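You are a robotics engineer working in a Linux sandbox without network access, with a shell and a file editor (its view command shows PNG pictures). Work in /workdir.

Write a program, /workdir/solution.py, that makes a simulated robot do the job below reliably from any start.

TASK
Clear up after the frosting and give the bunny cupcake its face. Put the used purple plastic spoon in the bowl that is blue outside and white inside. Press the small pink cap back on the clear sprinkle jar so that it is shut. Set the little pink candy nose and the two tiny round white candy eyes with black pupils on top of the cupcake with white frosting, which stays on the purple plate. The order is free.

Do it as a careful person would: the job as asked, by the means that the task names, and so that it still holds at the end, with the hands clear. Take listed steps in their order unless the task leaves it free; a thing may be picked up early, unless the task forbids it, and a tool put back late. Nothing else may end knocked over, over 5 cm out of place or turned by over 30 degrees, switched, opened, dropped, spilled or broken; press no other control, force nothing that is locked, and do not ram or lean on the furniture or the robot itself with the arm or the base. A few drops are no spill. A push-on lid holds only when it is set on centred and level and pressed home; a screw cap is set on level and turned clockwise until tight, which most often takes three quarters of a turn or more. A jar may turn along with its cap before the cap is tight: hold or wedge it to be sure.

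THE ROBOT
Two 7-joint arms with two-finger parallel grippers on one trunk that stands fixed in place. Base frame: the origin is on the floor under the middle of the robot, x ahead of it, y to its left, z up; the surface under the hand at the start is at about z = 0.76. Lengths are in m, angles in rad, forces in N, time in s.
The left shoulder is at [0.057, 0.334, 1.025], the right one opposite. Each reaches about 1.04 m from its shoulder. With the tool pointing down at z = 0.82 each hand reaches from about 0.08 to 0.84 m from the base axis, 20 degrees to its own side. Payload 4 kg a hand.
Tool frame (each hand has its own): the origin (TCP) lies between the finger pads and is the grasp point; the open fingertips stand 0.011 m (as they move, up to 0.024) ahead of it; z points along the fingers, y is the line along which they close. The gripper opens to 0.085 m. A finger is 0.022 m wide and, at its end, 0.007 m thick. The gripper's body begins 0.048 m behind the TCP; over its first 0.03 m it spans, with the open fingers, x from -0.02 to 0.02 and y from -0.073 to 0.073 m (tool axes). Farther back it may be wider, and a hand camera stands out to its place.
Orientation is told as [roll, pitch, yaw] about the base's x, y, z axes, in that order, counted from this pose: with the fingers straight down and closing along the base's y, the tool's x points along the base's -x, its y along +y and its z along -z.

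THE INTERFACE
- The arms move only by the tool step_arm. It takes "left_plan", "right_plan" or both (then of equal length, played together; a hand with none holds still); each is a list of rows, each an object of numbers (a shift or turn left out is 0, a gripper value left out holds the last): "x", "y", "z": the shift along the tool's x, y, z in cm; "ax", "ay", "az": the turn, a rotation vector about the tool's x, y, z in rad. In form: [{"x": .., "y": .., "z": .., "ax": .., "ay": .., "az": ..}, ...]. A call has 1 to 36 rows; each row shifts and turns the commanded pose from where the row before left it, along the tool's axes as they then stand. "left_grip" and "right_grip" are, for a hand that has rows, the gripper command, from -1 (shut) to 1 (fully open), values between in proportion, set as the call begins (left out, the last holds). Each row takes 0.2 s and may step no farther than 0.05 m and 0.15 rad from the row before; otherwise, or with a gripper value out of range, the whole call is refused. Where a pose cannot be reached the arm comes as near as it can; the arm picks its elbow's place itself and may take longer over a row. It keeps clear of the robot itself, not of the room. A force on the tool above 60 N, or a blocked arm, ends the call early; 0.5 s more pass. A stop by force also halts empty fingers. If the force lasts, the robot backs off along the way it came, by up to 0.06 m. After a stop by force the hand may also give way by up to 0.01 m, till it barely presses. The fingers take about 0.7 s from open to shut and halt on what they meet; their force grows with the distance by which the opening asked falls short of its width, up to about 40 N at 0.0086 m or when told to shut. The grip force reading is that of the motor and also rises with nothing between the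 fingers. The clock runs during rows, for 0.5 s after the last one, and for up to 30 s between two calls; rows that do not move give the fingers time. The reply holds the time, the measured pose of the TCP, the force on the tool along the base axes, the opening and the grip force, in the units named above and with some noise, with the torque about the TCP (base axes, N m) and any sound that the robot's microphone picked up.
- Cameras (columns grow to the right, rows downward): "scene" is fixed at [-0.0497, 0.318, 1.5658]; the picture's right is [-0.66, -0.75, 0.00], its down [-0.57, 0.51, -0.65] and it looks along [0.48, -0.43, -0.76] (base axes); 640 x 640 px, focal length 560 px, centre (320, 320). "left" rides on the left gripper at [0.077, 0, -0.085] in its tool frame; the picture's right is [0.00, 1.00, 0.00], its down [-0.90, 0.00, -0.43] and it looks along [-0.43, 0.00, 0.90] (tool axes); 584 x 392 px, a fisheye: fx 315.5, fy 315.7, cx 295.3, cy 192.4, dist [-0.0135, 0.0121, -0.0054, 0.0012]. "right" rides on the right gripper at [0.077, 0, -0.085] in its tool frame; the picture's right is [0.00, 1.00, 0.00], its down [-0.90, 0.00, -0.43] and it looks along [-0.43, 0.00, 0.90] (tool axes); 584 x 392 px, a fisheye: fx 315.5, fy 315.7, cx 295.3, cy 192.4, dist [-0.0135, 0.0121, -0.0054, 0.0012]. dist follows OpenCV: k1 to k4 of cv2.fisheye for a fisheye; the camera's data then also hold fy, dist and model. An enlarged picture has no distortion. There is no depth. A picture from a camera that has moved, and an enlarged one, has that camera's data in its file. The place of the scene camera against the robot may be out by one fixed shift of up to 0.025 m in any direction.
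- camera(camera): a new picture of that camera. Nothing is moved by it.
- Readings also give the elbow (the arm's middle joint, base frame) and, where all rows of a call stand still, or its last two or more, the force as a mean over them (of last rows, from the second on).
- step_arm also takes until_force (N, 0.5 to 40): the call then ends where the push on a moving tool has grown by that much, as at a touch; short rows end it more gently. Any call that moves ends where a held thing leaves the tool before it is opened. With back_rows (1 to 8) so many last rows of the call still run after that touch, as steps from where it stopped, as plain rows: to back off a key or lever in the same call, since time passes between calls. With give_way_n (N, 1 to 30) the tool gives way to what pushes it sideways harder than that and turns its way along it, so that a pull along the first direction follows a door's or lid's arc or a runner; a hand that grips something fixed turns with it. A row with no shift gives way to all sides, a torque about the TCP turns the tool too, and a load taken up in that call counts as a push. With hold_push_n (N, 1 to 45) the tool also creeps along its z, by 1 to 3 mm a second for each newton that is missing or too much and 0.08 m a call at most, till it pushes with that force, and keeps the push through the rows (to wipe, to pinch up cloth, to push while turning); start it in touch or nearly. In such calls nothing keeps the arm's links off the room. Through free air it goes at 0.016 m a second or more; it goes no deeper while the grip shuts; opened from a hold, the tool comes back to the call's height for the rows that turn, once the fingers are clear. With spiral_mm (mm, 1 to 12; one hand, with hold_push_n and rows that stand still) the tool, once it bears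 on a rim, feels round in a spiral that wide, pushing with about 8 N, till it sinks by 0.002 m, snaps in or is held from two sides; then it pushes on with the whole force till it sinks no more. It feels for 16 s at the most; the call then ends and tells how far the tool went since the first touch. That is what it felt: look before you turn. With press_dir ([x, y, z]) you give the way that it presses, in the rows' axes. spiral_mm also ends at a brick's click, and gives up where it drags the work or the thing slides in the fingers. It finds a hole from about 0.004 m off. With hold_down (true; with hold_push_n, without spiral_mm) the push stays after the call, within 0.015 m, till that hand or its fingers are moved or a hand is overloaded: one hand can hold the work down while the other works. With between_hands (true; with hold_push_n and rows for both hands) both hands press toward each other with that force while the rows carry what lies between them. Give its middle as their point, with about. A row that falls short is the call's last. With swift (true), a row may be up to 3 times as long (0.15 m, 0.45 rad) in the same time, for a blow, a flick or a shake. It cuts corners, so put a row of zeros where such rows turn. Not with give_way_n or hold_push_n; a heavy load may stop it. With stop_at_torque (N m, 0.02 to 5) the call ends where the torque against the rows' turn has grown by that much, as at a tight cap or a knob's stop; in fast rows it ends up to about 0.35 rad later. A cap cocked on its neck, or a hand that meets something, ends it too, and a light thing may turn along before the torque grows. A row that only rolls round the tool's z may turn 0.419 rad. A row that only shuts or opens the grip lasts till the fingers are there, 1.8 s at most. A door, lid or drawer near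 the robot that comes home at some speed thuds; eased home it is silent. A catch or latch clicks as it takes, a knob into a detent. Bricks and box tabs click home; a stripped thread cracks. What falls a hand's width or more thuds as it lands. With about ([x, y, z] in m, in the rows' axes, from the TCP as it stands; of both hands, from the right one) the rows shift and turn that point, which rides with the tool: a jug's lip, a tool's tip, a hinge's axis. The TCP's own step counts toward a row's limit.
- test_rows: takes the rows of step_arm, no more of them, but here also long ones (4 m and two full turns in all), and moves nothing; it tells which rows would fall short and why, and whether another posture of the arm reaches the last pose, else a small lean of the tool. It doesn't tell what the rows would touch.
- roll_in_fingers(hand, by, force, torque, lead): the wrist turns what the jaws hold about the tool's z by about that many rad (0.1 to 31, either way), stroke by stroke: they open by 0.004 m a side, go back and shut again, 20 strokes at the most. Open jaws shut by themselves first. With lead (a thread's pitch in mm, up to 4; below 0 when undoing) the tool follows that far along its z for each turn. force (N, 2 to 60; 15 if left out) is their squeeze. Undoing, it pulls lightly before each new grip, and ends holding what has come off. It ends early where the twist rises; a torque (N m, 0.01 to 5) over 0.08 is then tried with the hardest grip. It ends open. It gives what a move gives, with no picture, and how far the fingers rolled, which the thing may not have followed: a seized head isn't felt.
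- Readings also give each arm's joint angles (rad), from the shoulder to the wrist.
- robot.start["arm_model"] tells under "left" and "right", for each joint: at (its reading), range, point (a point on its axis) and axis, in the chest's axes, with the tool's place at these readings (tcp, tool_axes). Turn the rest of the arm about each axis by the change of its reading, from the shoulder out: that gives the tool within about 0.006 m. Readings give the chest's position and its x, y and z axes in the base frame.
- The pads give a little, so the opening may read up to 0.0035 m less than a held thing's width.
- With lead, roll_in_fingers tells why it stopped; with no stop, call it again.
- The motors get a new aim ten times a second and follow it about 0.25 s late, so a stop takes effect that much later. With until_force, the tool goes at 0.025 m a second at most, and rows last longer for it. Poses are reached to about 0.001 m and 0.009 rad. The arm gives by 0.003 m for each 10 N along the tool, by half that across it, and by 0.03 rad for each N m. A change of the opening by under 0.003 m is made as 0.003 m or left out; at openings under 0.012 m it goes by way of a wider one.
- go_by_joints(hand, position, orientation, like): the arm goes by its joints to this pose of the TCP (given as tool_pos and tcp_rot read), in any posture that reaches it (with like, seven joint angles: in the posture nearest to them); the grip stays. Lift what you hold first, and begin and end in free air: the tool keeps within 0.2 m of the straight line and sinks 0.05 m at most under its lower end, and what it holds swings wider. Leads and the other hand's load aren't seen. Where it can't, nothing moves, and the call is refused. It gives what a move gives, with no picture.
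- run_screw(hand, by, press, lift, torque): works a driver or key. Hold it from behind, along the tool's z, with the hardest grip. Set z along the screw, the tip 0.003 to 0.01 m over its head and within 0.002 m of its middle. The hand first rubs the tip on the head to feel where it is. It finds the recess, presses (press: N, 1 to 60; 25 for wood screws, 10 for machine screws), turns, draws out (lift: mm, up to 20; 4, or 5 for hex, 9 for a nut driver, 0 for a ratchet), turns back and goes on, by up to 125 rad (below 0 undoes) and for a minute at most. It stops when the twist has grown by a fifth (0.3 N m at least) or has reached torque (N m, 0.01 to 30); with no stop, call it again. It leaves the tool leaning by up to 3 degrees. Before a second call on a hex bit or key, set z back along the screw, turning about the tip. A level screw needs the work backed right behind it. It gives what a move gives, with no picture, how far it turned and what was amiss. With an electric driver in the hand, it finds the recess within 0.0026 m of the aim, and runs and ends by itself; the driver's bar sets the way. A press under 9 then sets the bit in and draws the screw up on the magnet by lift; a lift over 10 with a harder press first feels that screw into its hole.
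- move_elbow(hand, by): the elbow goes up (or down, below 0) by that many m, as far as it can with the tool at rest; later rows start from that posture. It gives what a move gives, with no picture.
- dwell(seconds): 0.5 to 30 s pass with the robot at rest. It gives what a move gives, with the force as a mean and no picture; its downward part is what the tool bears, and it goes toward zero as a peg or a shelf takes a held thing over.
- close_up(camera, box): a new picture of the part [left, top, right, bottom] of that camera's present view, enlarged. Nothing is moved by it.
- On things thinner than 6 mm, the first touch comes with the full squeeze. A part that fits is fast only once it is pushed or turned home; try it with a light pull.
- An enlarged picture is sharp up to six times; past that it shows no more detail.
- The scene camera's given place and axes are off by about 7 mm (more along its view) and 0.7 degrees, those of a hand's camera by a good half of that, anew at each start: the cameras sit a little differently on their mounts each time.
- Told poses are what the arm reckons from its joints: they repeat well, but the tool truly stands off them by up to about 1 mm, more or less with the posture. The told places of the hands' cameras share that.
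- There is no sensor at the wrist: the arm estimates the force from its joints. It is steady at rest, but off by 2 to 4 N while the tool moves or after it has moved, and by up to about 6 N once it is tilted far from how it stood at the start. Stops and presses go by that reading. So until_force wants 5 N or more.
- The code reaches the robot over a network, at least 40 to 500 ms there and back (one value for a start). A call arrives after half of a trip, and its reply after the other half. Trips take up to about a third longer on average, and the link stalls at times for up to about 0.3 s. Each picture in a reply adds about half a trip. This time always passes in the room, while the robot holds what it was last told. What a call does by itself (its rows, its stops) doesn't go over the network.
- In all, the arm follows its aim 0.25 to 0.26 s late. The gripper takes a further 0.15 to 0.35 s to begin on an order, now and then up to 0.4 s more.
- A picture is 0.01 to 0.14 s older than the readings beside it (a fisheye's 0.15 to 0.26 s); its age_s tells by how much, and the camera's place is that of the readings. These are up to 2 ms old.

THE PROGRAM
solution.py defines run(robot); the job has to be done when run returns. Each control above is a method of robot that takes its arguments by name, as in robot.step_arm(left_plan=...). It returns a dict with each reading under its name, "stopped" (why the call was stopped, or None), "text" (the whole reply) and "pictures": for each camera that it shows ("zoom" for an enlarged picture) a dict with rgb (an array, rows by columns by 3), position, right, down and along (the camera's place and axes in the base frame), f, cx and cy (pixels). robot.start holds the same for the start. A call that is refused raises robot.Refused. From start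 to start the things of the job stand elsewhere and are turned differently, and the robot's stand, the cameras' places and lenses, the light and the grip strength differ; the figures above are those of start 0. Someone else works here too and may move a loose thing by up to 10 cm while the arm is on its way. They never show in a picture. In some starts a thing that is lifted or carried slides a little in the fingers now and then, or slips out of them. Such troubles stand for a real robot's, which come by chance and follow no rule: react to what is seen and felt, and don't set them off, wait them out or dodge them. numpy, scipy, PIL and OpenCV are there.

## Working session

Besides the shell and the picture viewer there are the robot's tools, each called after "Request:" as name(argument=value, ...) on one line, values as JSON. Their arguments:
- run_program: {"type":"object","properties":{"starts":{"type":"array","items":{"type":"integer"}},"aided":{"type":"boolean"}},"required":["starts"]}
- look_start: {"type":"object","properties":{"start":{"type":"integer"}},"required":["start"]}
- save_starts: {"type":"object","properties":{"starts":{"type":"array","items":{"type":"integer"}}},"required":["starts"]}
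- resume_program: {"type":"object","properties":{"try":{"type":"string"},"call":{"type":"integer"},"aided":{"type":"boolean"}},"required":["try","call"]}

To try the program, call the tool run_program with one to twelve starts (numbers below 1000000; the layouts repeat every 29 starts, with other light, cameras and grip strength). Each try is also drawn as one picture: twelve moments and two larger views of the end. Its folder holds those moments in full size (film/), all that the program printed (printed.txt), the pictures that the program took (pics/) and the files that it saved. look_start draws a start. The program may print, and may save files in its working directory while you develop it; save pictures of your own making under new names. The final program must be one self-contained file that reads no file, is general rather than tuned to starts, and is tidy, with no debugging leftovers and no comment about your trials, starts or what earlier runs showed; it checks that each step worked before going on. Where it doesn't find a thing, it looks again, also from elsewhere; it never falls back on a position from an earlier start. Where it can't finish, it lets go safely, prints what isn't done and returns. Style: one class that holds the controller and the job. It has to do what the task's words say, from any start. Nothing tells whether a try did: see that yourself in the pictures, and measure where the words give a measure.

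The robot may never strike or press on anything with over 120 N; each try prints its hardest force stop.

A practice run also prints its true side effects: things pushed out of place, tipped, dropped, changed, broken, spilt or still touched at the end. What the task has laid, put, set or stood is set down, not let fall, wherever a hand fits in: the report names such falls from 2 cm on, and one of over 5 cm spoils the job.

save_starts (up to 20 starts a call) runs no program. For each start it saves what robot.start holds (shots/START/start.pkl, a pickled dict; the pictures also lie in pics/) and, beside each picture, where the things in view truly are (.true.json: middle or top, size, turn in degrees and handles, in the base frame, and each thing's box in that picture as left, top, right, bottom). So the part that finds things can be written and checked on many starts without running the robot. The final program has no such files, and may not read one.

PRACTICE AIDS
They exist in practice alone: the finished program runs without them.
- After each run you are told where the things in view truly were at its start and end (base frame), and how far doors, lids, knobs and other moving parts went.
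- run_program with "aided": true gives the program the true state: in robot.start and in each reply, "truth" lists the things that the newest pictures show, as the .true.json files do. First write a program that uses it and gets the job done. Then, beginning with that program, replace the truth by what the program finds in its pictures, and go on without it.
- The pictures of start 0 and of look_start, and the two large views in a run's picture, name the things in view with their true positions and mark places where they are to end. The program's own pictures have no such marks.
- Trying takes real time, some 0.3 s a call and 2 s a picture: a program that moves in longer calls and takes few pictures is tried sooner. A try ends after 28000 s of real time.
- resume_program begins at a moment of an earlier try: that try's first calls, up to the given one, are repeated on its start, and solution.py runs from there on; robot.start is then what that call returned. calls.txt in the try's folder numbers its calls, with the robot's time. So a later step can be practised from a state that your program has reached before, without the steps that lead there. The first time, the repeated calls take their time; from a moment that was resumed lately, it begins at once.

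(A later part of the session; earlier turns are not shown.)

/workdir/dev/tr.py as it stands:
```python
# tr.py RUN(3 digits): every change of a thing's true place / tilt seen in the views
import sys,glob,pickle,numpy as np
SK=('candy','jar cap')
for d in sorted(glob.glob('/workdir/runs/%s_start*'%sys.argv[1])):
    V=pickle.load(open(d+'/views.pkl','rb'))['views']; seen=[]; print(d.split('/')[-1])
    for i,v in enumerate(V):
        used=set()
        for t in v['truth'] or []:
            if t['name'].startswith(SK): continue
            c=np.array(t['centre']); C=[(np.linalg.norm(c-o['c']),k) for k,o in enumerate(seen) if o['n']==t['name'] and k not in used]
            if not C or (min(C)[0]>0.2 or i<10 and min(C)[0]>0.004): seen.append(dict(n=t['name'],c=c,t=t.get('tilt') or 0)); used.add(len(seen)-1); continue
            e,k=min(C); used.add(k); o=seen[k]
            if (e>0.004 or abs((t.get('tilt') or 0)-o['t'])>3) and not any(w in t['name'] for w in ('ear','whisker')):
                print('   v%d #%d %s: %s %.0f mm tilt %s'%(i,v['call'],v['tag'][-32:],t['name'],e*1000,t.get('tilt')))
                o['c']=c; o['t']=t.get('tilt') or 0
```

Request:
run_program(starts=[2900,2901,2902,2903,2904,2905,2906,2907,2908,2909,2910,2911], aided=true)

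```text
start 2900: the program ran to its end; ended at 360 s after 166 calls; force stops 0; side effects: none; picture: runs/038_start2900/film.png
truly, at the start (base frame, m): plastic spoon middle [0.295, -0.181, 0.766], turned 63.0 degrees; cereal bowl middle [0.518, -0.15, 0.794], turned 90.0 degrees; sprinkle jar middle [0.346, 0.171, 0.812], turned -173.0 degrees; candy nose middle [0.575, 0.167, 0.762], turned 112.0 degrees; frosted cupcake middle [0.355, 0.019, 0.789]; candy eye middle [0.474, 0.249, 0.762], turned -170.0 degrees; candy eye middle [0.541, 0.056, 0.762], turned -127.0 degrees; jar cap middle [0.38, 0.24, 0.765], turned 90.0 degrees; golden syrup bottle flip lid middle [0.57, 0.5, 0.931], turned to -0.0 degrees (shut 0.0, open 150.0); sugar bunny ear middle [0.395, -0.039, 0.765], turned 114.0 degrees; sugar bunny ear middle [0.407, -0.012, 0.765], turned 98.0 degrees; plastic plate middle [0.353, 0.0, 0.77], turned 93.0 degrees; liquorice whisker middle [0.331, -0.043, 0.764], turned 150.0 degrees; liquorice whisker middle [0.319, -0.018, 0.764], turned 120.0 degrees; plastic spoon middle [0.413, 0.475, 0.766], turned -174.0 degrees; golden syrup bottle middle [0.57, 0.5, 0.843], turned 110.0 degrees
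truly, at the end (base frame, m): plastic spoon middle [0.524, -0.175, 0.808], turned 107.0 degrees; cereal bowl middle [0.518, -0.15, 0.794], turned 90.0 degrees; sprinkle jar middle [0.35, 0.167, 0.812], turned -173.0 degrees; candy nose middle [0.377, 0.019, 0.811], turned 111.0 degrees; frosted cupcake middle [0.355, 0.019, 0.789]; candy eye middle [0.361, 0.034, 0.812], turned -155.0 degrees; candy eye middle [0.359, 0.002, 0.813], turned 161.0 degrees; plastic spoon middle [0.413, 0.475, 0.766], turned -174.0 degrees; plain cupcake in a blue case middle [0.34, 0.654, 0.801]; turntable platter middle [0.615, -0.43, 0.823], turned to 0.0 degrees (shut 0.0, open 360.0); cooling rack middle [0.45, 0.69, 0.769], turned 180.0 degrees; plain cupcake in a pink case middle [0.45, 0.73, 0.801]; jar cap middle [0.35, 0.167, 0.861], turned 95.0 degrees
truly, parts that move: golden syrup bottle flip lid turns from 0 (shut) to 150 (open) degrees: -0 at the start, -0 to -0 on the way, -0 at the end; turntable platter turns from 0 (shut) to 360 (open) degrees: 0 at the start, 0 to 0 on the way, 0 at the end

start 2901: the program ran to its end; ended at 342 s after 160 calls; force stops 0; side effects: none; picture: runs/038_start2901/film.png
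truly, at the start (base frame, m): plastic spoon middle [0.522, -0.38, 0.766], turned 8.0 degrees; cereal bowl middle [0.562, -0.25, 0.794], turned 90.0 degrees; sprinkle jar middle [0.408, 0.055, 0.812], turned -70.0 degrees; candy nose middle [0.593, 0.152, 0.762], turned 168.0 degrees; frosted cupcake middle [0.399, -0.081, 0.789]; candy eye middle [0.712, 0.178, 0.762], turned 156.0 degrees; candy eye middle [0.642, 0.044, 0.762], turned 102.0 degrees; sugar bunny ear middle [0.439, -0.139, 0.765], turned 114.0 degrees; sugar bunny ear middle [0.451, -0.112, 0.765], turned 98.0 degrees; jar cap middle [0.43, 0.14, 0.765], turned 90.0 degrees; plastic plate middle [0.397, -0.1, 0.77], turned 93.0 degrees; liquorice whisker middle [0.375, -0.143, 0.764], turned 150.0 degrees; liquorice whisker middle [0.363, -0.118, 0.764], turned 120.0 degrees; golden syrup bottle flip lid middle [0.62, 0.4, 0.931], turned to -0.0 degrees (shut 0.0, open 150.0); liquorice whisker middle [0.342, -0.094, 0.764], turned 90.0 degrees; plastic spoon middle [0.457, 0.375, 0.766], turned -174.0 degrees
truly, at the end (base frame, m): plastic spoon middle [0.558, -0.222, 0.807], turned -76.0 degrees; cereal bowl middle [0.562, -0.25, 0.794], turned 90.0 degrees; sprinkle jar middle [0.41, 0.052, 0.812], turned -70.0 degrees; candy nose middle [0.422, -0.081, 0.811], turned 160.0 degrees; frosted cupcake middle [0.399, -0.081, 0.789]; candy eye middle [0.406, -0.1, 0.813], turned 39.0 degrees; candy eye middle [0.405, -0.065, 0.812], turned 85.0 degrees; plastic spoon middle [0.457, 0.375, 0.766], turned -174.0 degrees; plain cupcake in a pink case middle [0.5, 0.63, 0.801]; cooling rack middle [0.5, 0.59, 0.769], turned 180.0 degrees; turntable platter middle [0.665, -0.53, 0.823], turned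 to 0.0 degrees (shut 0.0, open 360.0); cake turntable middle [0.665, -0.53, 0.786], turned 90.0 degrees; liquorice whisker middle [0.375, -0.143, 0.764], turned 150.0 degrees; sugar bunny ear middle [0.439, -0.139, 0.765], turned 114.0 degrees
truly, parts that move: golden syrup bottle flip lid turns from 0 (shut) to 150 (open) degrees: -0 at the start, -0 to -0 on the way, -0 at the end; turntable platter turns from 0 (shut) to 360 (open) degrees: 0 at the start, 0 to 0 on the way, 0 at the end

start 2902: the program ran to its end; ended at 268 s after 153 calls; force stops 0; side effects: none; picture: runs/038_start2902/film.png
truly, at the start (base frame, m): plastic spoon middle [0.396, -0.376, 0.766], turned -75.0 degrees; cereal bowl middle [0.56, -0.25, 0.794], turned 90.0 degrees; sprinkle jar middle [0.394, 0.26, 0.812], turned -150.0 degrees; candy nose middle [0.374, -0.217, 0.762], turned 90.0 degrees; frosted cupcake middle [0.397, -0.081, 0.789]; candy eye middle [0.582, -0.129, 0.762], turned -9.0 degrees; sugar bunny ear middle [0.437, -0.139, 0.765], turned 114.0 degrees; jar cap middle [0.43, 0.14, 0.765], turned 90.0 degrees; sugar bunny ear middle [0.449, -0.112, 0.765], turned 98.0 degrees; liquorice whisker middle [0.373, -0.143, 0.764], turned 150.0 degrees; golden syrup bottle flip lid middle [0.62, 0.4, 0.931], turned to -0.0 degrees (shut 0.0, open 150.0); plastic plate middle [0.395, -0.1, 0.77], turned 93.0 degrees; liquorice whisker middle [0.361, -0.118, 0.764], turned 120.0 degrees; liquorice whisker middle [0.34, -0.094, 0.764], turned 90.0 degrees; plastic spoon middle [0.455, 0.375, 0.766], turned -174.0 degrees; plastic plate middle [0.74, -0.24, 0.77], turned 86.0 degrees
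truly, at the end (base frame, m): plastic spoon middle [0.554, -0.224, 0.808], turned -77.0 degrees; cereal bowl middle [0.56, -0.25, 0.794], turned 90.0 degrees; sprinkle jar middle [0.395, 0.255, 0.812], turned -150.0 degrees; candy nose middle [0.419, -0.081, 0.811], turned 90.0 degrees; frosted cupcake middle [0.397, -0.081, 0.789]; candy eye middle [0.405, -0.064, 0.812], turned -122.0 degrees; candy eye middle [0.403, -0.097, 0.812], turned 65.0 degrees; jar cap middle [0.395, 0.255, 0.861], turned 94.0 degrees; golden syrup bottle flip lid middle [0.62, 0.4, 0.931], turned to -0.0 degrees (shut 0.0, open 150.0); plastic spoon middle [0.455, 0.375, 0.766], turned -174.0 degrees; cooling rack middle [0.5, 0.59, 0.769], turned -180.0 degrees; golden syrup bottle middle [0.62, 0.4, 0.843], turned 110.0 degrees; plain cupcake in a yellow case middle [0.609, 0.551, 0.802]; turntable platter middle [0.665, -0.53, 0.823], turned to 0.0 degrees (shut 0.0, open 360.0); cake turntable middle [0.665, -0.53, 0.786], turned 90.0 degrees; liquorice whisker middle [0.373, -0.143, 0.764], turned 150.0 degrees
truly, parts that move: golden syrup bottle flip lid turns from 0 (shut) to 150 (open) degrees: -0 at the start, -0 to -0 on the way, -0 at the end; turntable platter turns from 0 (shut) to 360 (open) degrees: 0 at the start, 0 to 0 on the way, 0 at the end

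start 2903: the program ran to its end; ended at 338 s after 188 calls; force stops 0; side effects: none; picture: runs/038_start2903/film.png
truly, at the start (base frame, m): plastic spoon middle [0.466, -0.508, 0.766], turned -103.0 degrees; cereal bowl middle [0.565, -0.293, 0.794], turned 90.0 degrees; sprinkle jar middle [0.356, 0.061, 0.812], turned 21.0 degrees; candy nose middle [0.724, -0.061, 0.762], turned -2.0 degrees; frosted cupcake middle [0.402, -0.124, 0.789]; candy eye middle [0.526, -0.157, 0.762], turned 100.0 degrees; jar cap middle [0.48, 0.14, 0.765], turned 90.0 degrees; plastic spoon middle [0.46, 0.332, 0.766], turned -174.0 degrees; golden syrup bottle flip lid middle [0.67, 0.4, 0.931], turned to -0.0 degrees (shut 0.0, open 150.0); turntable platter middle [0.715, -0.53, 0.823], turned to 0.0 degrees (shut 0.0, open 360.0); plastic plate middle [0.4, -0.143, 0.77], turned 93.0 degrees; liquorice whisker middle [0.346, -0.137, 0.764], turned 90.0 degrees; sugar bunny ear middle [0.454, -0.155, 0.765], turned 98.0 degrees; sugar bunny ear middle [0.442, -0.182, 0.765], turned 114.0 degrees; liquorice whisker middle [0.366, -0.161, 0.764], turned 120.0 degrees; liquorice whisker middle [0.378, -0.186, 0.764], turned 150.0 degrees
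truly, at the end (base frame, m): plastic spoon middle [0.572, -0.266, 0.806], turned -107.0 degrees; cereal bowl middle [0.565, -0.293, 0.794], turned 90.0 degrees; sprinkle jar middle [0.356, 0.057, 0.812], turned 22.0 degrees; candy nose middle [0.424, -0.123, 0.811], turned -8.0 degrees; frosted cupcake middle [0.402, -0.124, 0.789]; candy eye middle [0.407, -0.142, 0.813], turned 83.0 degrees; candy eye middle [0.408, -0.107, 0.812], turned 82.0 degrees; plastic spoon middle [0.46, 0.332, 0.766], turned -174.0 degrees; liquorice whisker middle [0.378, -0.186, 0.764], turned 150.0 degrees; sugar bunny ear middle [0.442, -0.182, 0.765], turned 114.0 degrees; turntable platter middle [0.715, -0.53, 0.823], turned to 0.0 degrees (shut 0.0, open 360.0); liquorice whisker middle [0.366, -0.161, 0.764], turned 120.0 degrees; sugar bunny ear middle [0.454, -0.155, 0.765], turned 98.0 degrees; plastic plate middle [0.4, -0.143, 0.77], turned 93.0 degrees; liquorice whisker middle [0.346, -0.137, 0.764], turned 90.0 degrees; cake turntable middle [0.715, -0.53, 0.786], turned 90.0 degrees
truly, parts that move: golden syrup bottle flip lid turns from 0 (shut) to 150 (open) degrees: -0 at the start, -0 to -0 on the way, -0 at the end; turntable platter turns from 0 (shut) to 360 (open) degrees: 0 at the start, 0 to 0 on the way, 0 at the end
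At the nose: the nose has been moved, or is hidden from this side
At the nose: stopped in row 9 (right hand): the held thing left the tool; the commanded pose is now the measured one

start 2904: the program ran to its end; ended at 338 s after 157 calls; force stops 0; side effects: none; picture: runs/038_start2904/film.png
truly, at the start (base frame, m): plastic spoon middle [0.353, -0.277, 0.766], turned -125.0 degrees; cereal bowl middle [0.544, -0.2, 0.794], turned 90.0 degrees; sprinkle jar middle [0.648, 0.265, 0.812], turned -85.0 degrees; candy nose middle [0.614, 0.208, 0.762], turned 3.0 degrees; frosted cupcake middle [0.381, -0.031, 0.789]; golden syrup bottle flip lid middle [0.57, 0.45, 0.931], turned to -0.0 degrees (shut 0.0, open 150.0); sugar bunny ear middle [0.421, -0.089, 0.765], turned 114.0 degrees; sugar bunny ear middle [0.433, -0.062, 0.765], turned 98.0 degrees; plastic plate middle [0.379, -0.05, 0.77], turned 93.0 degrees; liquorice whisker middle [0.357, -0.093, 0.764], turned 150.0 degrees; liquorice whisker middle [0.345, -0.068, 0.764], turned 120.0 degrees; golden syrup bottle middle [0.57, 0.45, 0.843], turned 110.0 degrees; liquorice whisker middle [0.324, -0.044, 0.764], turned 90.0 degrees; jar cap middle [0.38, 0.19, 0.765], turned 90.0 degrees; plastic spoon middle [0.439, 0.425, 0.766], turned -174.0 degrees; ramekin middle [0.675, 0.395, 0.783], turned 90.0 degrees
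truly, at the end (base frame, m): plastic spoon middle [0.558, -0.177, 0.807], turned -125.0 degrees; cereal bowl middle [0.544, -0.2, 0.794], turned 90.0 degrees; sprinkle jar middle [0.648, 0.262, 0.812], turned -85.0 degrees; candy nose middle [0.404, -0.031, 0.811], turned 3.0 degrees; frosted cupcake middle [0.381, -0.031, 0.789]; candy eye middle [0.387, -0.014, 0.812], turned -37.0 degrees; candy eye middle [0.387, -0.048, 0.813], turned 103.0 degrees; golden syrup bottle flip lid middle [0.57, 0.45, 0.931], turned to -0.0 degrees (shut 0.0, open 150.0); plastic spoon middle [0.439, 0.425, 0.766], turned -174.0 degrees; golden syrup bottle middle [0.57, 0.45, 0.843], turned 110.0 degrees; cooling rack middle [0.45, 0.64, 0.769], turned -180.0 degrees; turntable platter middle [0.615, -0.48, 0.823], turned to 0.0 degrees (shut 0.0, open 360.0); plain cupcake in a yellow case middle [0.559, 0.601, 0.802]; cake turntable middle [0.615, -0.48, 0.786], turned 90.0 degrees; jar cap middle [0.648, 0.262, 0.861], turned 90.0 degrees; ramekin middle [0.675, 0.395, 0.783], turned 90.0 degrees
truly, parts that move: golden syrup bottle flip lid turns from 0 (shut) to 150 (open) degrees: -0 at the start, -0 to -0 on the way, -0 at the end; turntable platter turns from 0 (shut) to 360 (open) degrees: 0 at the start, 0 to 0 on the way, 0 at the end

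start 2905: the program ran to its end; ended at 254 s after 150 calls; force stops 0; side effects: none; picture: runs/038_start2905/film.png
truly, at the start (base frame, m): plastic spoon middle [0.487, -0.32, 0.766], turned 39.0 degrees; cereal bowl middle [0.489, -0.153, 0.794], turned -98.0 degrees; sprinkle jar middle [0.469, 0.398, 0.812], turned 113.0 degrees; candy nose middle [0.58, 0.053, 0.762], turned 8.0 degrees; frosted cupcake middle [0.352, 0.063, 0.789]; golden syrup bottle flip lid middle [0.62, 0.5, 0.931], turned to -0.0 degrees (shut 0.0, open 150.0); jar cap middle [0.43, 0.24, 0.765], turned 90.0 degrees; golden syrup bottle middle [0.62, 0.5, 0.843], turned 110.0 degrees; sugar bunny ear middle [0.392, 0.005, 0.765], turned 114.0 degrees; liquorice whisker middle [0.328, 0.001, 0.764], turned 150.0 degrees; plastic plate middle [0.35, 0.044, 0.77], turned 93.0 degrees; sugar bunny ear middle [0.404, 0.032, 0.765], turned 98.0 degrees; liquorice whisker middle [0.316, 0.026, 0.764], turned 120.0 degrees; plastic spoon middle [0.41, 0.519, 0.766], turned -174.0 degrees; liquorice whisker middle [0.295, 0.05, 0.764], turned 90.0 degrees; ramekin middle [0.725, 0.445, 0.783], turned 90.0 degrees
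truly, at the end (base frame, m): plastic spoon middle [0.497, -0.179, 0.808], turned 108.0 degrees; cereal bowl middle [0.489, -0.153, 0.794], turned -98.0 degrees; sprinkle jar middle [0.469, 0.402, 0.812], turned 114.0 degrees; candy nose middle [0.375, 0.062, 0.811], turned 29.0 degrees; frosted cupcake middle [0.352, 0.063, 0.789]; candy eye middle [0.358, 0.079, 0.812], turned -70.0 degrees; candy eye middle [0.357, 0.045, 0.813], turned -53.0 degrees; jar cap middle [0.469, 0.402, 0.861], turned 91.0 degrees; plastic spoon middle [0.41, 0.519, 0.766], turned -174.0 degrees; cooling rack middle [0.5, 0.69, 0.769], turned -180.0 degrees; plain cupcake in a pink case middle [0.499, 0.73, 0.801]; turntable platter middle [0.665, -0.43, 0.823], turned to 0.0 degrees (shut 0.0, open 360.0); cake turntable middle [0.665, -0.43, 0.786], turned 90.0 degrees
truly, parts that move: golden syrup bottle flip lid turns from 0 (shut) to 150 (open) degrees: -0 at the start, -0 to -0 on the way, -0 at the end; turntable platter turns from 0 (shut) to 360 (open) degrees: 0 at the start, 0 to 0 on the way, 0 at the end

start 2906: the program ran to its end; ended at 314 s after 151 calls; force stops 0; side effects: none; picture: runs/038_start2906/film.png
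truly, at the start (base frame, m): plastic spoon middle [0.381, -0.454, 0.766], turned -122.0 degrees; cereal bowl middle [0.515, -0.276, 0.794], turned 90.0 degrees; sprinkle jar middle [0.615, 0.217, 0.812], turned -84.0 degrees; candy nose middle [0.488, -0.096, 0.762], turned -45.0 degrees; frosted cupcake middle [0.352, -0.107, 0.789]; candy eye middle [0.531, 0.031, 0.762], turned 10.0 degrees; jar cap middle [0.43, 0.19, 0.765], turned 90.0 degrees; plastic spoon middle [0.41, 0.349, 0.766], turned -174.0 degrees; sugar bunny ear middle [0.392, -0.165, 0.765], turned 114.0 degrees; golden syrup bottle flip lid middle [0.62, 0.45, 0.931], turned to -0.0 degrees (shut 0.0, open 150.0); liquorice whisker middle [0.328, -0.169, 0.764], turned 150.0 degrees; sugar bunny ear middle [0.404, -0.138, 0.765], turned 98.0 degrees; plastic plate middle [0.35, -0.126, 0.77], turned 93.0 degrees; liquorice whisker middle [0.316, -0.144, 0.764], turned 120.0 degrees; liquorice whisker middle [0.295, -0.12, 0.764], turned 90.0 degrees; golden syrup bottle middle [0.62, 0.45, 0.843], turned 110.0 degrees
truly, at the end (base frame, m): plastic spoon middle [0.528, -0.25, 0.806], turned -121.0 degrees; cereal bowl middle [0.515, -0.276, 0.794], turned 90.0 degrees; sprinkle jar middle [0.616, 0.212, 0.812], turned -85.0 degrees; candy nose middle [0.375, -0.108, 0.811], turned -39.0 degrees; frosted cupcake middle [0.352, -0.107, 0.789]; candy eye middle [0.358, -0.093, 0.812], turned 153.0 degrees; candy eye middle [0.358, -0.124, 0.813], turned 60.0 degrees; plastic spoon middle [0.41, 0.349, 0.766], turned -174.0 degrees; turntable platter middle [0.665, -0.48, 0.823], turned to 0.0 degrees (shut 0.0, open 360.0); cake turntable middle [0.665, -0.48, 0.786], turned 90.0 degrees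; jar cap middle [0.616, 0.212, 0.861], turned 88.0 degrees; liquorice whisker middle [0.328, -0.169, 0.764], turned 150.0 degrees; sugar bunny ear middle [0.392, -0.165, 0.765], turned 114.0 degrees; liquorice whisker middle [0.316, -0.144, 0.764], turned 120.0 degrees; sugar bunny ear middle [0.404, -0.138, 0.765], turned 98.0 degrees; plastic plate middle [0.35, -0.126, 0.77], turned 93.0 degrees
truly, parts that move: golden syrup bottle flip lid turns from 0 (shut) to 150 (open) degrees: -0 at the start, -0 to -0 on the way, -0 at the end; turntable platter turns from 0 (shut) to 360 (open) degrees: 0 at the start, 0 to 0 on the way, 0 at the end

start 2907: the program ran to its end; ended at 396 s after 197 calls; force stops 0; side effects: none; picture: runs/038_start2907/film.png
truly, at the start (base frame, m): plastic spoon middle [0.408, -0.302, 0.766], turned 23.0 degrees; cereal bowl middle [0.515, -0.124, 0.794], turned 90.0 degrees; sprinkle jar middle [0.726, 0.337, 0.812], turned 66.0 degrees; frosted cupcake middle [0.352, 0.045, 0.789]; candy eye middle [0.353, 0.228, 0.762], turned 113.0 degrees; sugar bunny ear middle [0.392, -0.013, 0.765], turned 114.0 degrees; sugar bunny ear middle [0.404, 0.014, 0.765], turned 98.0 degrees; liquorice whisker middle [0.328, -0.017, 0.764], turned 150.0 degrees; plastic plate middle [0.35, 0.026, 0.77], turned 93.0 degrees; liquorice whisker middle [0.316, 0.008, 0.764], turned 120.0 degrees; jar cap middle [0.43, 0.24, 0.765], turned 90.0 degrees; golden syrup bottle flip lid middle [0.62, 0.5, 0.931], turned to -0.0 degrees (shut 0.0, open 150.0); liquorice whisker middle [0.295, 0.032, 0.764], turned 90.0 degrees; plastic plate middle [0.695, -0.114, 0.77], turned 86.0 degrees; sugar bunny ear middle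 [0.698, -0.152, 0.765], turned -100.0 degrees; plastic spoon middle [0.41, 0.501, 0.766], turned -174.0 degrees
truly, at the end (base frame, m): plastic spoon middle [0.503, -0.101, 0.808], turned -61.0 degrees; cereal bowl middle [0.515, -0.124, 0.794], turned 90.0 degrees; sprinkle jar middle [0.725, 0.333, 0.812], turned 64.0 degrees; candy nose middle [0.374, 0.064, 0.811], turned -103.0 degrees; frosted cupcake middle [0.352, 0.064, 0.789]; candy eye middle [0.358, 0.049, 0.812], turned 167.0 degrees; candy eye middle [0.357, 0.08, 0.812], turned 124.0 degrees; plastic spoon middle [0.41, 0.501, 0.766], turned -174.0 degrees; golden syrup bottle flip lid middle [0.62, 0.5, 0.931], turned to -0.0 degrees (shut 0.0, open 150.0); plain cupcake in a blue case middle [0.389, 0.655, 0.801]; golden syrup bottle middle [0.62, 0.5, 0.843], turned 110.0 degrees; cooling rack middle [0.5, 0.69, 0.769], turned -180.0 degrees; plain cupcake in a pink case middle [0.499, 0.73, 0.801]; turntable platter middle [0.665, -0.43, 0.823], turned to 0.0 degrees (shut 0.0, open 360.0); plain cupcake in a yellow case middle [0.609, 0.651, 0.802]; jar cap middle [0.725, 0.333, 0.861], turned 94.0 degrees
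truly, parts that move: golden syrup bottle flip lid turns from 0 (shut) to 150 (open) degrees: -0 at the start, -0 to -0 on the way, -0 at the end; turntable platter turns from 0 (shut) to 360 (open) degrees: 0 at the start, 0 to 0 on the way, 0 at the end
At the nose: stopped in row 11 (left hand): the held thing left the tool; the commanded pose is now the measured one
At the eye: the eye has been moved, or is hidden from this side

start 2908: the program ran to its end; ended at 286 s after 160 calls; force stops 0; side effects: none; picture: runs/038_start2908/film.png
truly, at the start (base frame, m): plastic spoon middle [0.43, -0.424, 0.766], turned 28.0 degrees; cereal bowl middle [0.515, -0.208, 0.794], turned 90.0 degrees; sprinkle jar middle [0.544, 0.303, 0.812], turned 164.0 degrees; candy nose middle [0.514, 0.147, 0.762], turned -91.0 degrees; frosted cupcake middle [0.352, -0.039, 0.789]; sugar bunny ear middle [0.392, -0.097, 0.765], turned 114.0 degrees; sugar bunny ear middle [0.404, -0.07, 0.765], turned 98.0 degrees; plastic plate middle [0.35, -0.058, 0.77], turned 93.0 degrees; liquorice whisker middle [0.328, -0.101, 0.764], turned 150.0 degrees; golden syrup bottle flip lid middle [0.62, 0.4, 0.931], turned to -0.0 degrees (shut 0.0, open 150.0); liquorice whisker middle [0.316, -0.076, 0.764], turned 120.0 degrees; liquorice whisker middle [0.295, -0.052, 0.764], turned 90.0 degrees; jar cap middle [0.43, 0.14, 0.765], turned 90.0 degrees; golden syrup bottle middle [0.62, 0.4, 0.843], turned 110.0 degrees; plastic plate middle [0.695, -0.198, 0.77], turned 86.0 degrees; plastic spoon middle [0.41, 0.417, 0.766], turned -174.0 degrees
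truly, at the end (base frame, m): plastic spoon middle [0.519, -0.235, 0.808], turned 101.0 degrees; cereal bowl middle [0.515, -0.208, 0.794], turned 90.0 degrees; sprinkle jar middle [0.545, 0.3, 0.812], turned 164.0 degrees; candy nose middle [0.374, -0.04, 0.811], turned -92.0 degrees; frosted cupcake middle [0.352, -0.039, 0.789]; candy eye middle [0.359, -0.024, 0.812], turned 70.0 degrees; candy eye middle [0.356, -0.055, 0.812], turned 120.0 degrees; plain cupcake in a blue case middle [0.39, 0.554, 0.801]; plastic spoon middle [0.41, 0.417, 0.766], turned -174.0 degrees; golden syrup bottle flip lid middle [0.62, 0.4, 0.931], turned to -0.0 degrees (shut 0.0, open 150.0); jar cap middle [0.545, 0.3, 0.861], turned 106.0 degrees; plain cupcake in a pink case middle [0.5, 0.63, 0.801]; cooling rack middle [0.5, 0.59, 0.769], turned 180.0 degrees; golden syrup bottle middle [0.62, 0.4, 0.843], turned 110.0 degrees; plain cupcake in a yellow case middle [0.61, 0.551, 0.802]; turntable platter middle [0.665, -0.53, 0.823], turned to 0.0 degrees (shut 0.0, open 360.0)
truly, parts that move: golden syrup bottle flip lid turns from 0 (shut) to 150 (open) degrees: -0 at the start, -0 to -0 on the way, -0 at the end; turntable platter turns from 0 (shut) to 360 (open) degrees: 0 at the start, 0 to 0 on the way, 0 at the end

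start 2909: the program ran to its end; ended at 330 s after 162 calls; force stops 0; side effects: none; picture: runs/038_start2909/film.png
truly, at the start (base frame, m): plastic spoon middle [0.39, -0.275, 0.766], turned 160.0 degrees; cereal bowl middle [0.631, -0.2, 0.794], turned 90.0 degrees; sprinkle jar middle [0.523, 0.275, 0.812], turned 93.0 degrees; candy nose middle [0.65, 0.084, 0.762], turned 62.0 degrees; frosted cupcake middle [0.468, -0.031, 0.789]; liquorice whisker middle [0.444, -0.093, 0.764], turned 150.0 degrees; plastic plate middle [0.466, -0.05, 0.77], turned 93.0 degrees; sugar bunny ear middle [0.508, -0.089, 0.765], turned 114.0 degrees; sugar bunny ear middle [0.52, -0.062, 0.765], turned 98.0 degrees; jar cap middle [0.48, 0.19, 0.765], turned 90.0 degrees; golden syrup bottle flip lid middle [0.67, 0.45, 0.931], turned to -0.0 degrees (shut 0.0, open 150.0); plastic spoon middle [0.526, 0.425, 0.766], turned -174.0 degrees
truly, at the end (base frame, m): plastic spoon middle [0.657, -0.207, 0.808], turned 164.0 degrees; cereal bowl middle [0.631, -0.2, 0.794], turned 90.0 degrees; sprinkle jar middle [0.524, 0.271, 0.812], turned 92.0 degrees; candy nose middle [0.491, -0.029, 0.811], turned 62.0 degrees; frosted cupcake middle [0.468, -0.031, 0.789]; candy eye middle [0.472, -0.015, 0.812], turned 124.0 degrees; candy eye middle [0.475, -0.048, 0.813], turned -7.0 degrees; plain cupcake in a blue case middle [0.44, 0.604, 0.801]; jar cap middle [0.524, 0.271, 0.861], turned 90.0 degrees; plastic spoon middle [0.526, 0.425, 0.766], turned -174.0 degrees; golden syrup bottle flip lid middle [0.67, 0.45, 0.931], turned to -0.0 degrees (shut 0.0, open 150.0); cooling rack middle [0.55, 0.64, 0.769], turned 180.0 degrees; plain cupcake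 in a pink case middle [0.55, 0.68, 0.801]; golden syrup bottle middle [0.67, 0.45, 0.843], turned 110.0 degrees; plain cupcake in a yellow case middle [0.66, 0.601, 0.802]; turntable platter middle [0.715, -0.48, 0.823], turned to 0.0 degrees (shut 0.0, open 360.0)
truly, parts that move: golden syrup bottle flip lid turns from 0 (shut) to 150 (open) degrees: -0 at the start, -0 to -0 on the way, -0 at the end; turntable platter turns from 0 (shut) to 360 (open) degrees: 0 at the start, 0 to 0 on the way, 0 at the end

start 2910: the program ran to its end; ended at 349 s after 182 calls; force stops 0; side effects: none; picture: runs/038_start2910/film.png
truly, at the start (base frame, m): plastic spoon middle [0.337, -0.48, 0.766], turned 9.0 degrees; cereal bowl middle [0.391, -0.308, 0.794], turned -71.0 degrees; sprinkle jar middle [0.615, 0.179, 0.812], turned -54.0 degrees; candy nose middle [0.6, 0.094, 0.762], turned -16.0 degrees; frosted cupcake middle [0.302, -0.042, 0.789]; turntable platter middle [0.615, -0.43, 0.823], turned to 0.0 degrees (shut 0.0, open 360.0); plastic plate middle [0.645, -0.201, 0.77], turned 86.0 degrees; sugar bunny ear middle [0.648, -0.239, 0.765], turned -100.0 degrees; jar cap middle [0.38, 0.24, 0.765], turned 90.0 degrees; sugar bunny ear middle [0.68, -0.236, 0.765], turned 100.0 degrees; sugar bunny ear middle [0.342, -0.1, 0.765], turned 114.0 degrees; cake turntable middle [0.615, -0.43, 0.786], turned 90.0 degrees; sugar bunny ear middle [0.685, -0.196, 0.765], turned 82.0 degrees; sugar bunny ear middle [0.678, -0.159, 0.765], turned 130.0 degrees; sugar bunny ear middle [0.354, -0.073, 0.765], turned 98.0 degrees; liquorice whisker middle [0.278, -0.104, 0.764], turned 150.0 degrees
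truly, at the end (base frame, m): plastic spoon middle [0.391, -0.334, 0.807], turned 89.0 degrees; cereal bowl middle [0.391, -0.308, 0.794], turned -71.0 degrees; sprinkle jar middle [0.619, 0.181, 0.812], turned -58.0 degrees; candy nose middle [0.327, -0.042, 0.81], turned -15.0 degrees; frosted cupcake middle [0.302, -0.042, 0.789]; candy eye middle [0.307, -0.027, 0.812], turned 49.0 degrees; candy eye middle [0.308, -0.058, 0.812], turned -97.0 degrees; golden syrup bottle flip lid middle [0.57, 0.5, 0.931], turned to -0.0 degrees (shut 0.0, open 150.0); plastic spoon middle [0.36, 0.414, 0.766], turned -174.0 degrees; golden syrup bottle middle [0.57, 0.5, 0.843], turned 110.0 degrees; plain cupcake in a blue case middle [0.339, 0.655, 0.801]; turntable platter middle [0.615, -0.43, 0.823], turned to 0.0 degrees (shut 0.0, open 360.0); cooling rack middle [0.45, 0.69, 0.769], turned -180.0 degrees; plain cupcake in a yellow case middle [0.559, 0.651, 0.802]; plain cupcake in a pink case middle [0.449, 0.73, 0.801]; cake turntable middle [0.615, -0.43, 0.786], turned 90.0 degrees
truly, parts that move: turntable platter turns from 0 (shut) to 360 (open) degrees: 0 at the start, 0 to 0 on the way, 0 at the end; golden syrup bottle flip lid turns from 0 (shut) to 150 (open) degrees: -0 at the start, -0 to -0 on the way, -0 at the end
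At the cap: the cap did not go over the jar's neck

start 2911: the program ran to its end; ended at 358 s after 180 calls; force stops 1, the hardest at 60 N; side effects: none; picture: runs/038_start2911/film.png
truly, at the start (base frame, m): plastic spoon middle [0.475, -0.588, 0.766], turned -163.0 degrees; cereal bowl middle [0.515, -0.329, 0.794], turned 90.0 degrees; sprinkle jar middle [0.544, 0.045, 0.812], turned -154.0 degrees; candy nose middle [0.63, -0.128, 0.762], turned 135.0 degrees; frosted cupcake middle [0.352, -0.16, 0.789]; candy eye middle [0.673, -0.011, 0.762], turned 47.0 degrees; candy eye middle [0.538, -0.128, 0.762], turned 83.0 degrees; sugar bunny ear middle [0.392, -0.218, 0.765], turned 114.0 degrees; sugar bunny ear middle [0.404, -0.191, 0.765], turned 98.0 degrees; liquorice whisker middle [0.328, -0.222, 0.764], turned 150.0 degrees; turntable platter middle [0.665, -0.53, 0.823], turned to 0.0 degrees (shut 0.0, open 360.0); plastic plate middle [0.35, -0.179, 0.77], turned 93.0 degrees; liquorice whisker middle [0.316, -0.197, 0.764], turned 120.0 degrees; plastic plate middle [0.695, -0.319, 0.77], turned 86.0 degrees; sugar bunny ear middle [0.698, -0.357, 0.765], turned -100.0 degrees; liquorice whisker middle [0.296, -0.173, 0.764], turned 90.0 degrees
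truly, at the end (base frame, m): plastic spoon middle [0.543, -0.327, 0.807], turned -180.0 degrees; cereal bowl middle [0.515, -0.329, 0.794], turned 90.0 degrees; sprinkle jar middle [0.544, 0.041, 0.812], turned -152.0 degrees; candy nose middle [0.374, -0.16, 0.811], turned 155.0 degrees; frosted cupcake middle [0.352, -0.16, 0.789]; candy eye middle [0.359, -0.143, 0.812], turned -24.0 degrees; candy eye middle [0.356, -0.175, 0.813], turned 163.0 degrees; plain cupcake in a blue case middle [0.39, 0.555, 0.801]; golden syrup bottle flip lid middle [0.62, 0.4, 0.931], turned to -0.0 degrees (shut 0.0, open 150.0); cooling rack middle [0.5, 0.59, 0.769], turned -180.0 degrees; plastic spoon middle [0.41, 0.296, 0.766], turned -174.0 degrees; golden syrup bottle middle [0.62, 0.4, 0.843], turned 110.0 degrees; turntable platter middle [0.665, -0.53, 0.823], turned to 0.0 degrees (shut 0.0, open 360.0); liquorice whisker middle [0.328, -0.222, 0.764], turned 150.0 degrees; sugar bunny ear middle [0.392, -0.218, 0.765], turned 114.0 degrees; liquorice whisker middle [0.316, -0.197, 0.764], turned 120.0 degrees
truly, parts that move: turntable platter turns from 0 (shut) to 360 (open) degrees: 0 at the start, 0 to 0 on the way, 0 at the end; golden syrup bottle flip lid turns from 0 (shut) to 150 (open) degrees: -0 at the start, -0 to -0 on the way, -0 at the end
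At the nose: stopped in row 2 (right hand): the force on the tool passed its limit at 60 N (the readings are from after the stop); the commanded pose is now the measured one
At the spoon: the spoon is not between the fingers
```

```bash
cd /workdir; wc -l src/*; cd dev; python3 tr.py 038
```

```text
   80 src/00_head.py
  167 src/05_move.py
  180 src/10_camera.py
  186 src/20_find.py
   93 src/30_room.py
  227 src/40_look.py
  487 src/50_job.py
    4 src/90_run.py
 1424 total
038_start2900
   v20 #51 shut_jar/press_cap: sprinkle jar 4 mm tilt 0
   v53 #164 stow_spoon/find/peer: plastic spoon 74 mm tilt 30
038_start2901
   v51 #151 stow_spoon/bring_over/measure: plastic spoon 200 mm tilt 29
   v52 #158 stow_spoon/find/peer: plastic spoon 76 mm tilt 31
038_start2902
   v20 #48 shut_jar/press_cap: sprinkle jar 5 mm tilt 0
   v52 #151 stow_spoon/find/peer: plastic spoon 74 mm tilt 30
038_start2903
   v68 #186 stow_spoon/find/peer: plastic spoon 78 mm tilt 33
038_start2904
   v52 #155 stow_spoon/find/peer: plastic spoon 75 mm tilt 31
038_start2905
   v20 #49 shut_jar/press_cap: sprinkle jar 4 mm tilt 0
   v51 #141 stow_spoon/bring_over/measure: plastic spoon 183 mm tilt 29
   v52 #148 stow_spoon/find/peer: plastic spoon 74 mm tilt 31
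038_start2906
   v20 #48 shut_jar/press_cap: sprinkle jar 5 mm tilt 0
   v52 #149 stow_spoon/find/peer: plastic spoon 79 mm tilt 33
038_start2907
   v20 #50 shut_jar/press_cap: sprinkle jar 4 mm tilt 0
   v32 #92 late/uncover/read_face/find/peer: frosted cupcake 19 mm tilt None
   v70 #195 stow_spoon/find/peer: plastic spoon 74 mm tilt 30
038_start2908
   v53 #158 stow_spoon/find/peer: plastic spoon 74 mm tilt 31
038_start2909
   v20 #50 shut_jar/press_cap: sprinkle jar 4 mm tilt 0
   v50 #141 stow_spoon/find/peer: plastic spoon 35 mm tilt 0
   v53 #160 stow_spoon/find/peer: plastic spoon 75 mm tilt 30
038_start2910
   v28 #81 shut_jar/press_cap: sprinkle jar 4 mm tilt 0
   v59 #173 stow_spoon/bring_over/measure: plastic spoon 194 mm tilt 29
   v60 #180 stow_spoon/find/peer: plastic spoon 76 mm tilt 30
038_start2911
   v57 #157 stow_spoon/find/peer: plastic spoon 95 mm tilt 0
   v62 #178 stow_spoon/find/peer: plastic spoon 76 mm tilt 31
```

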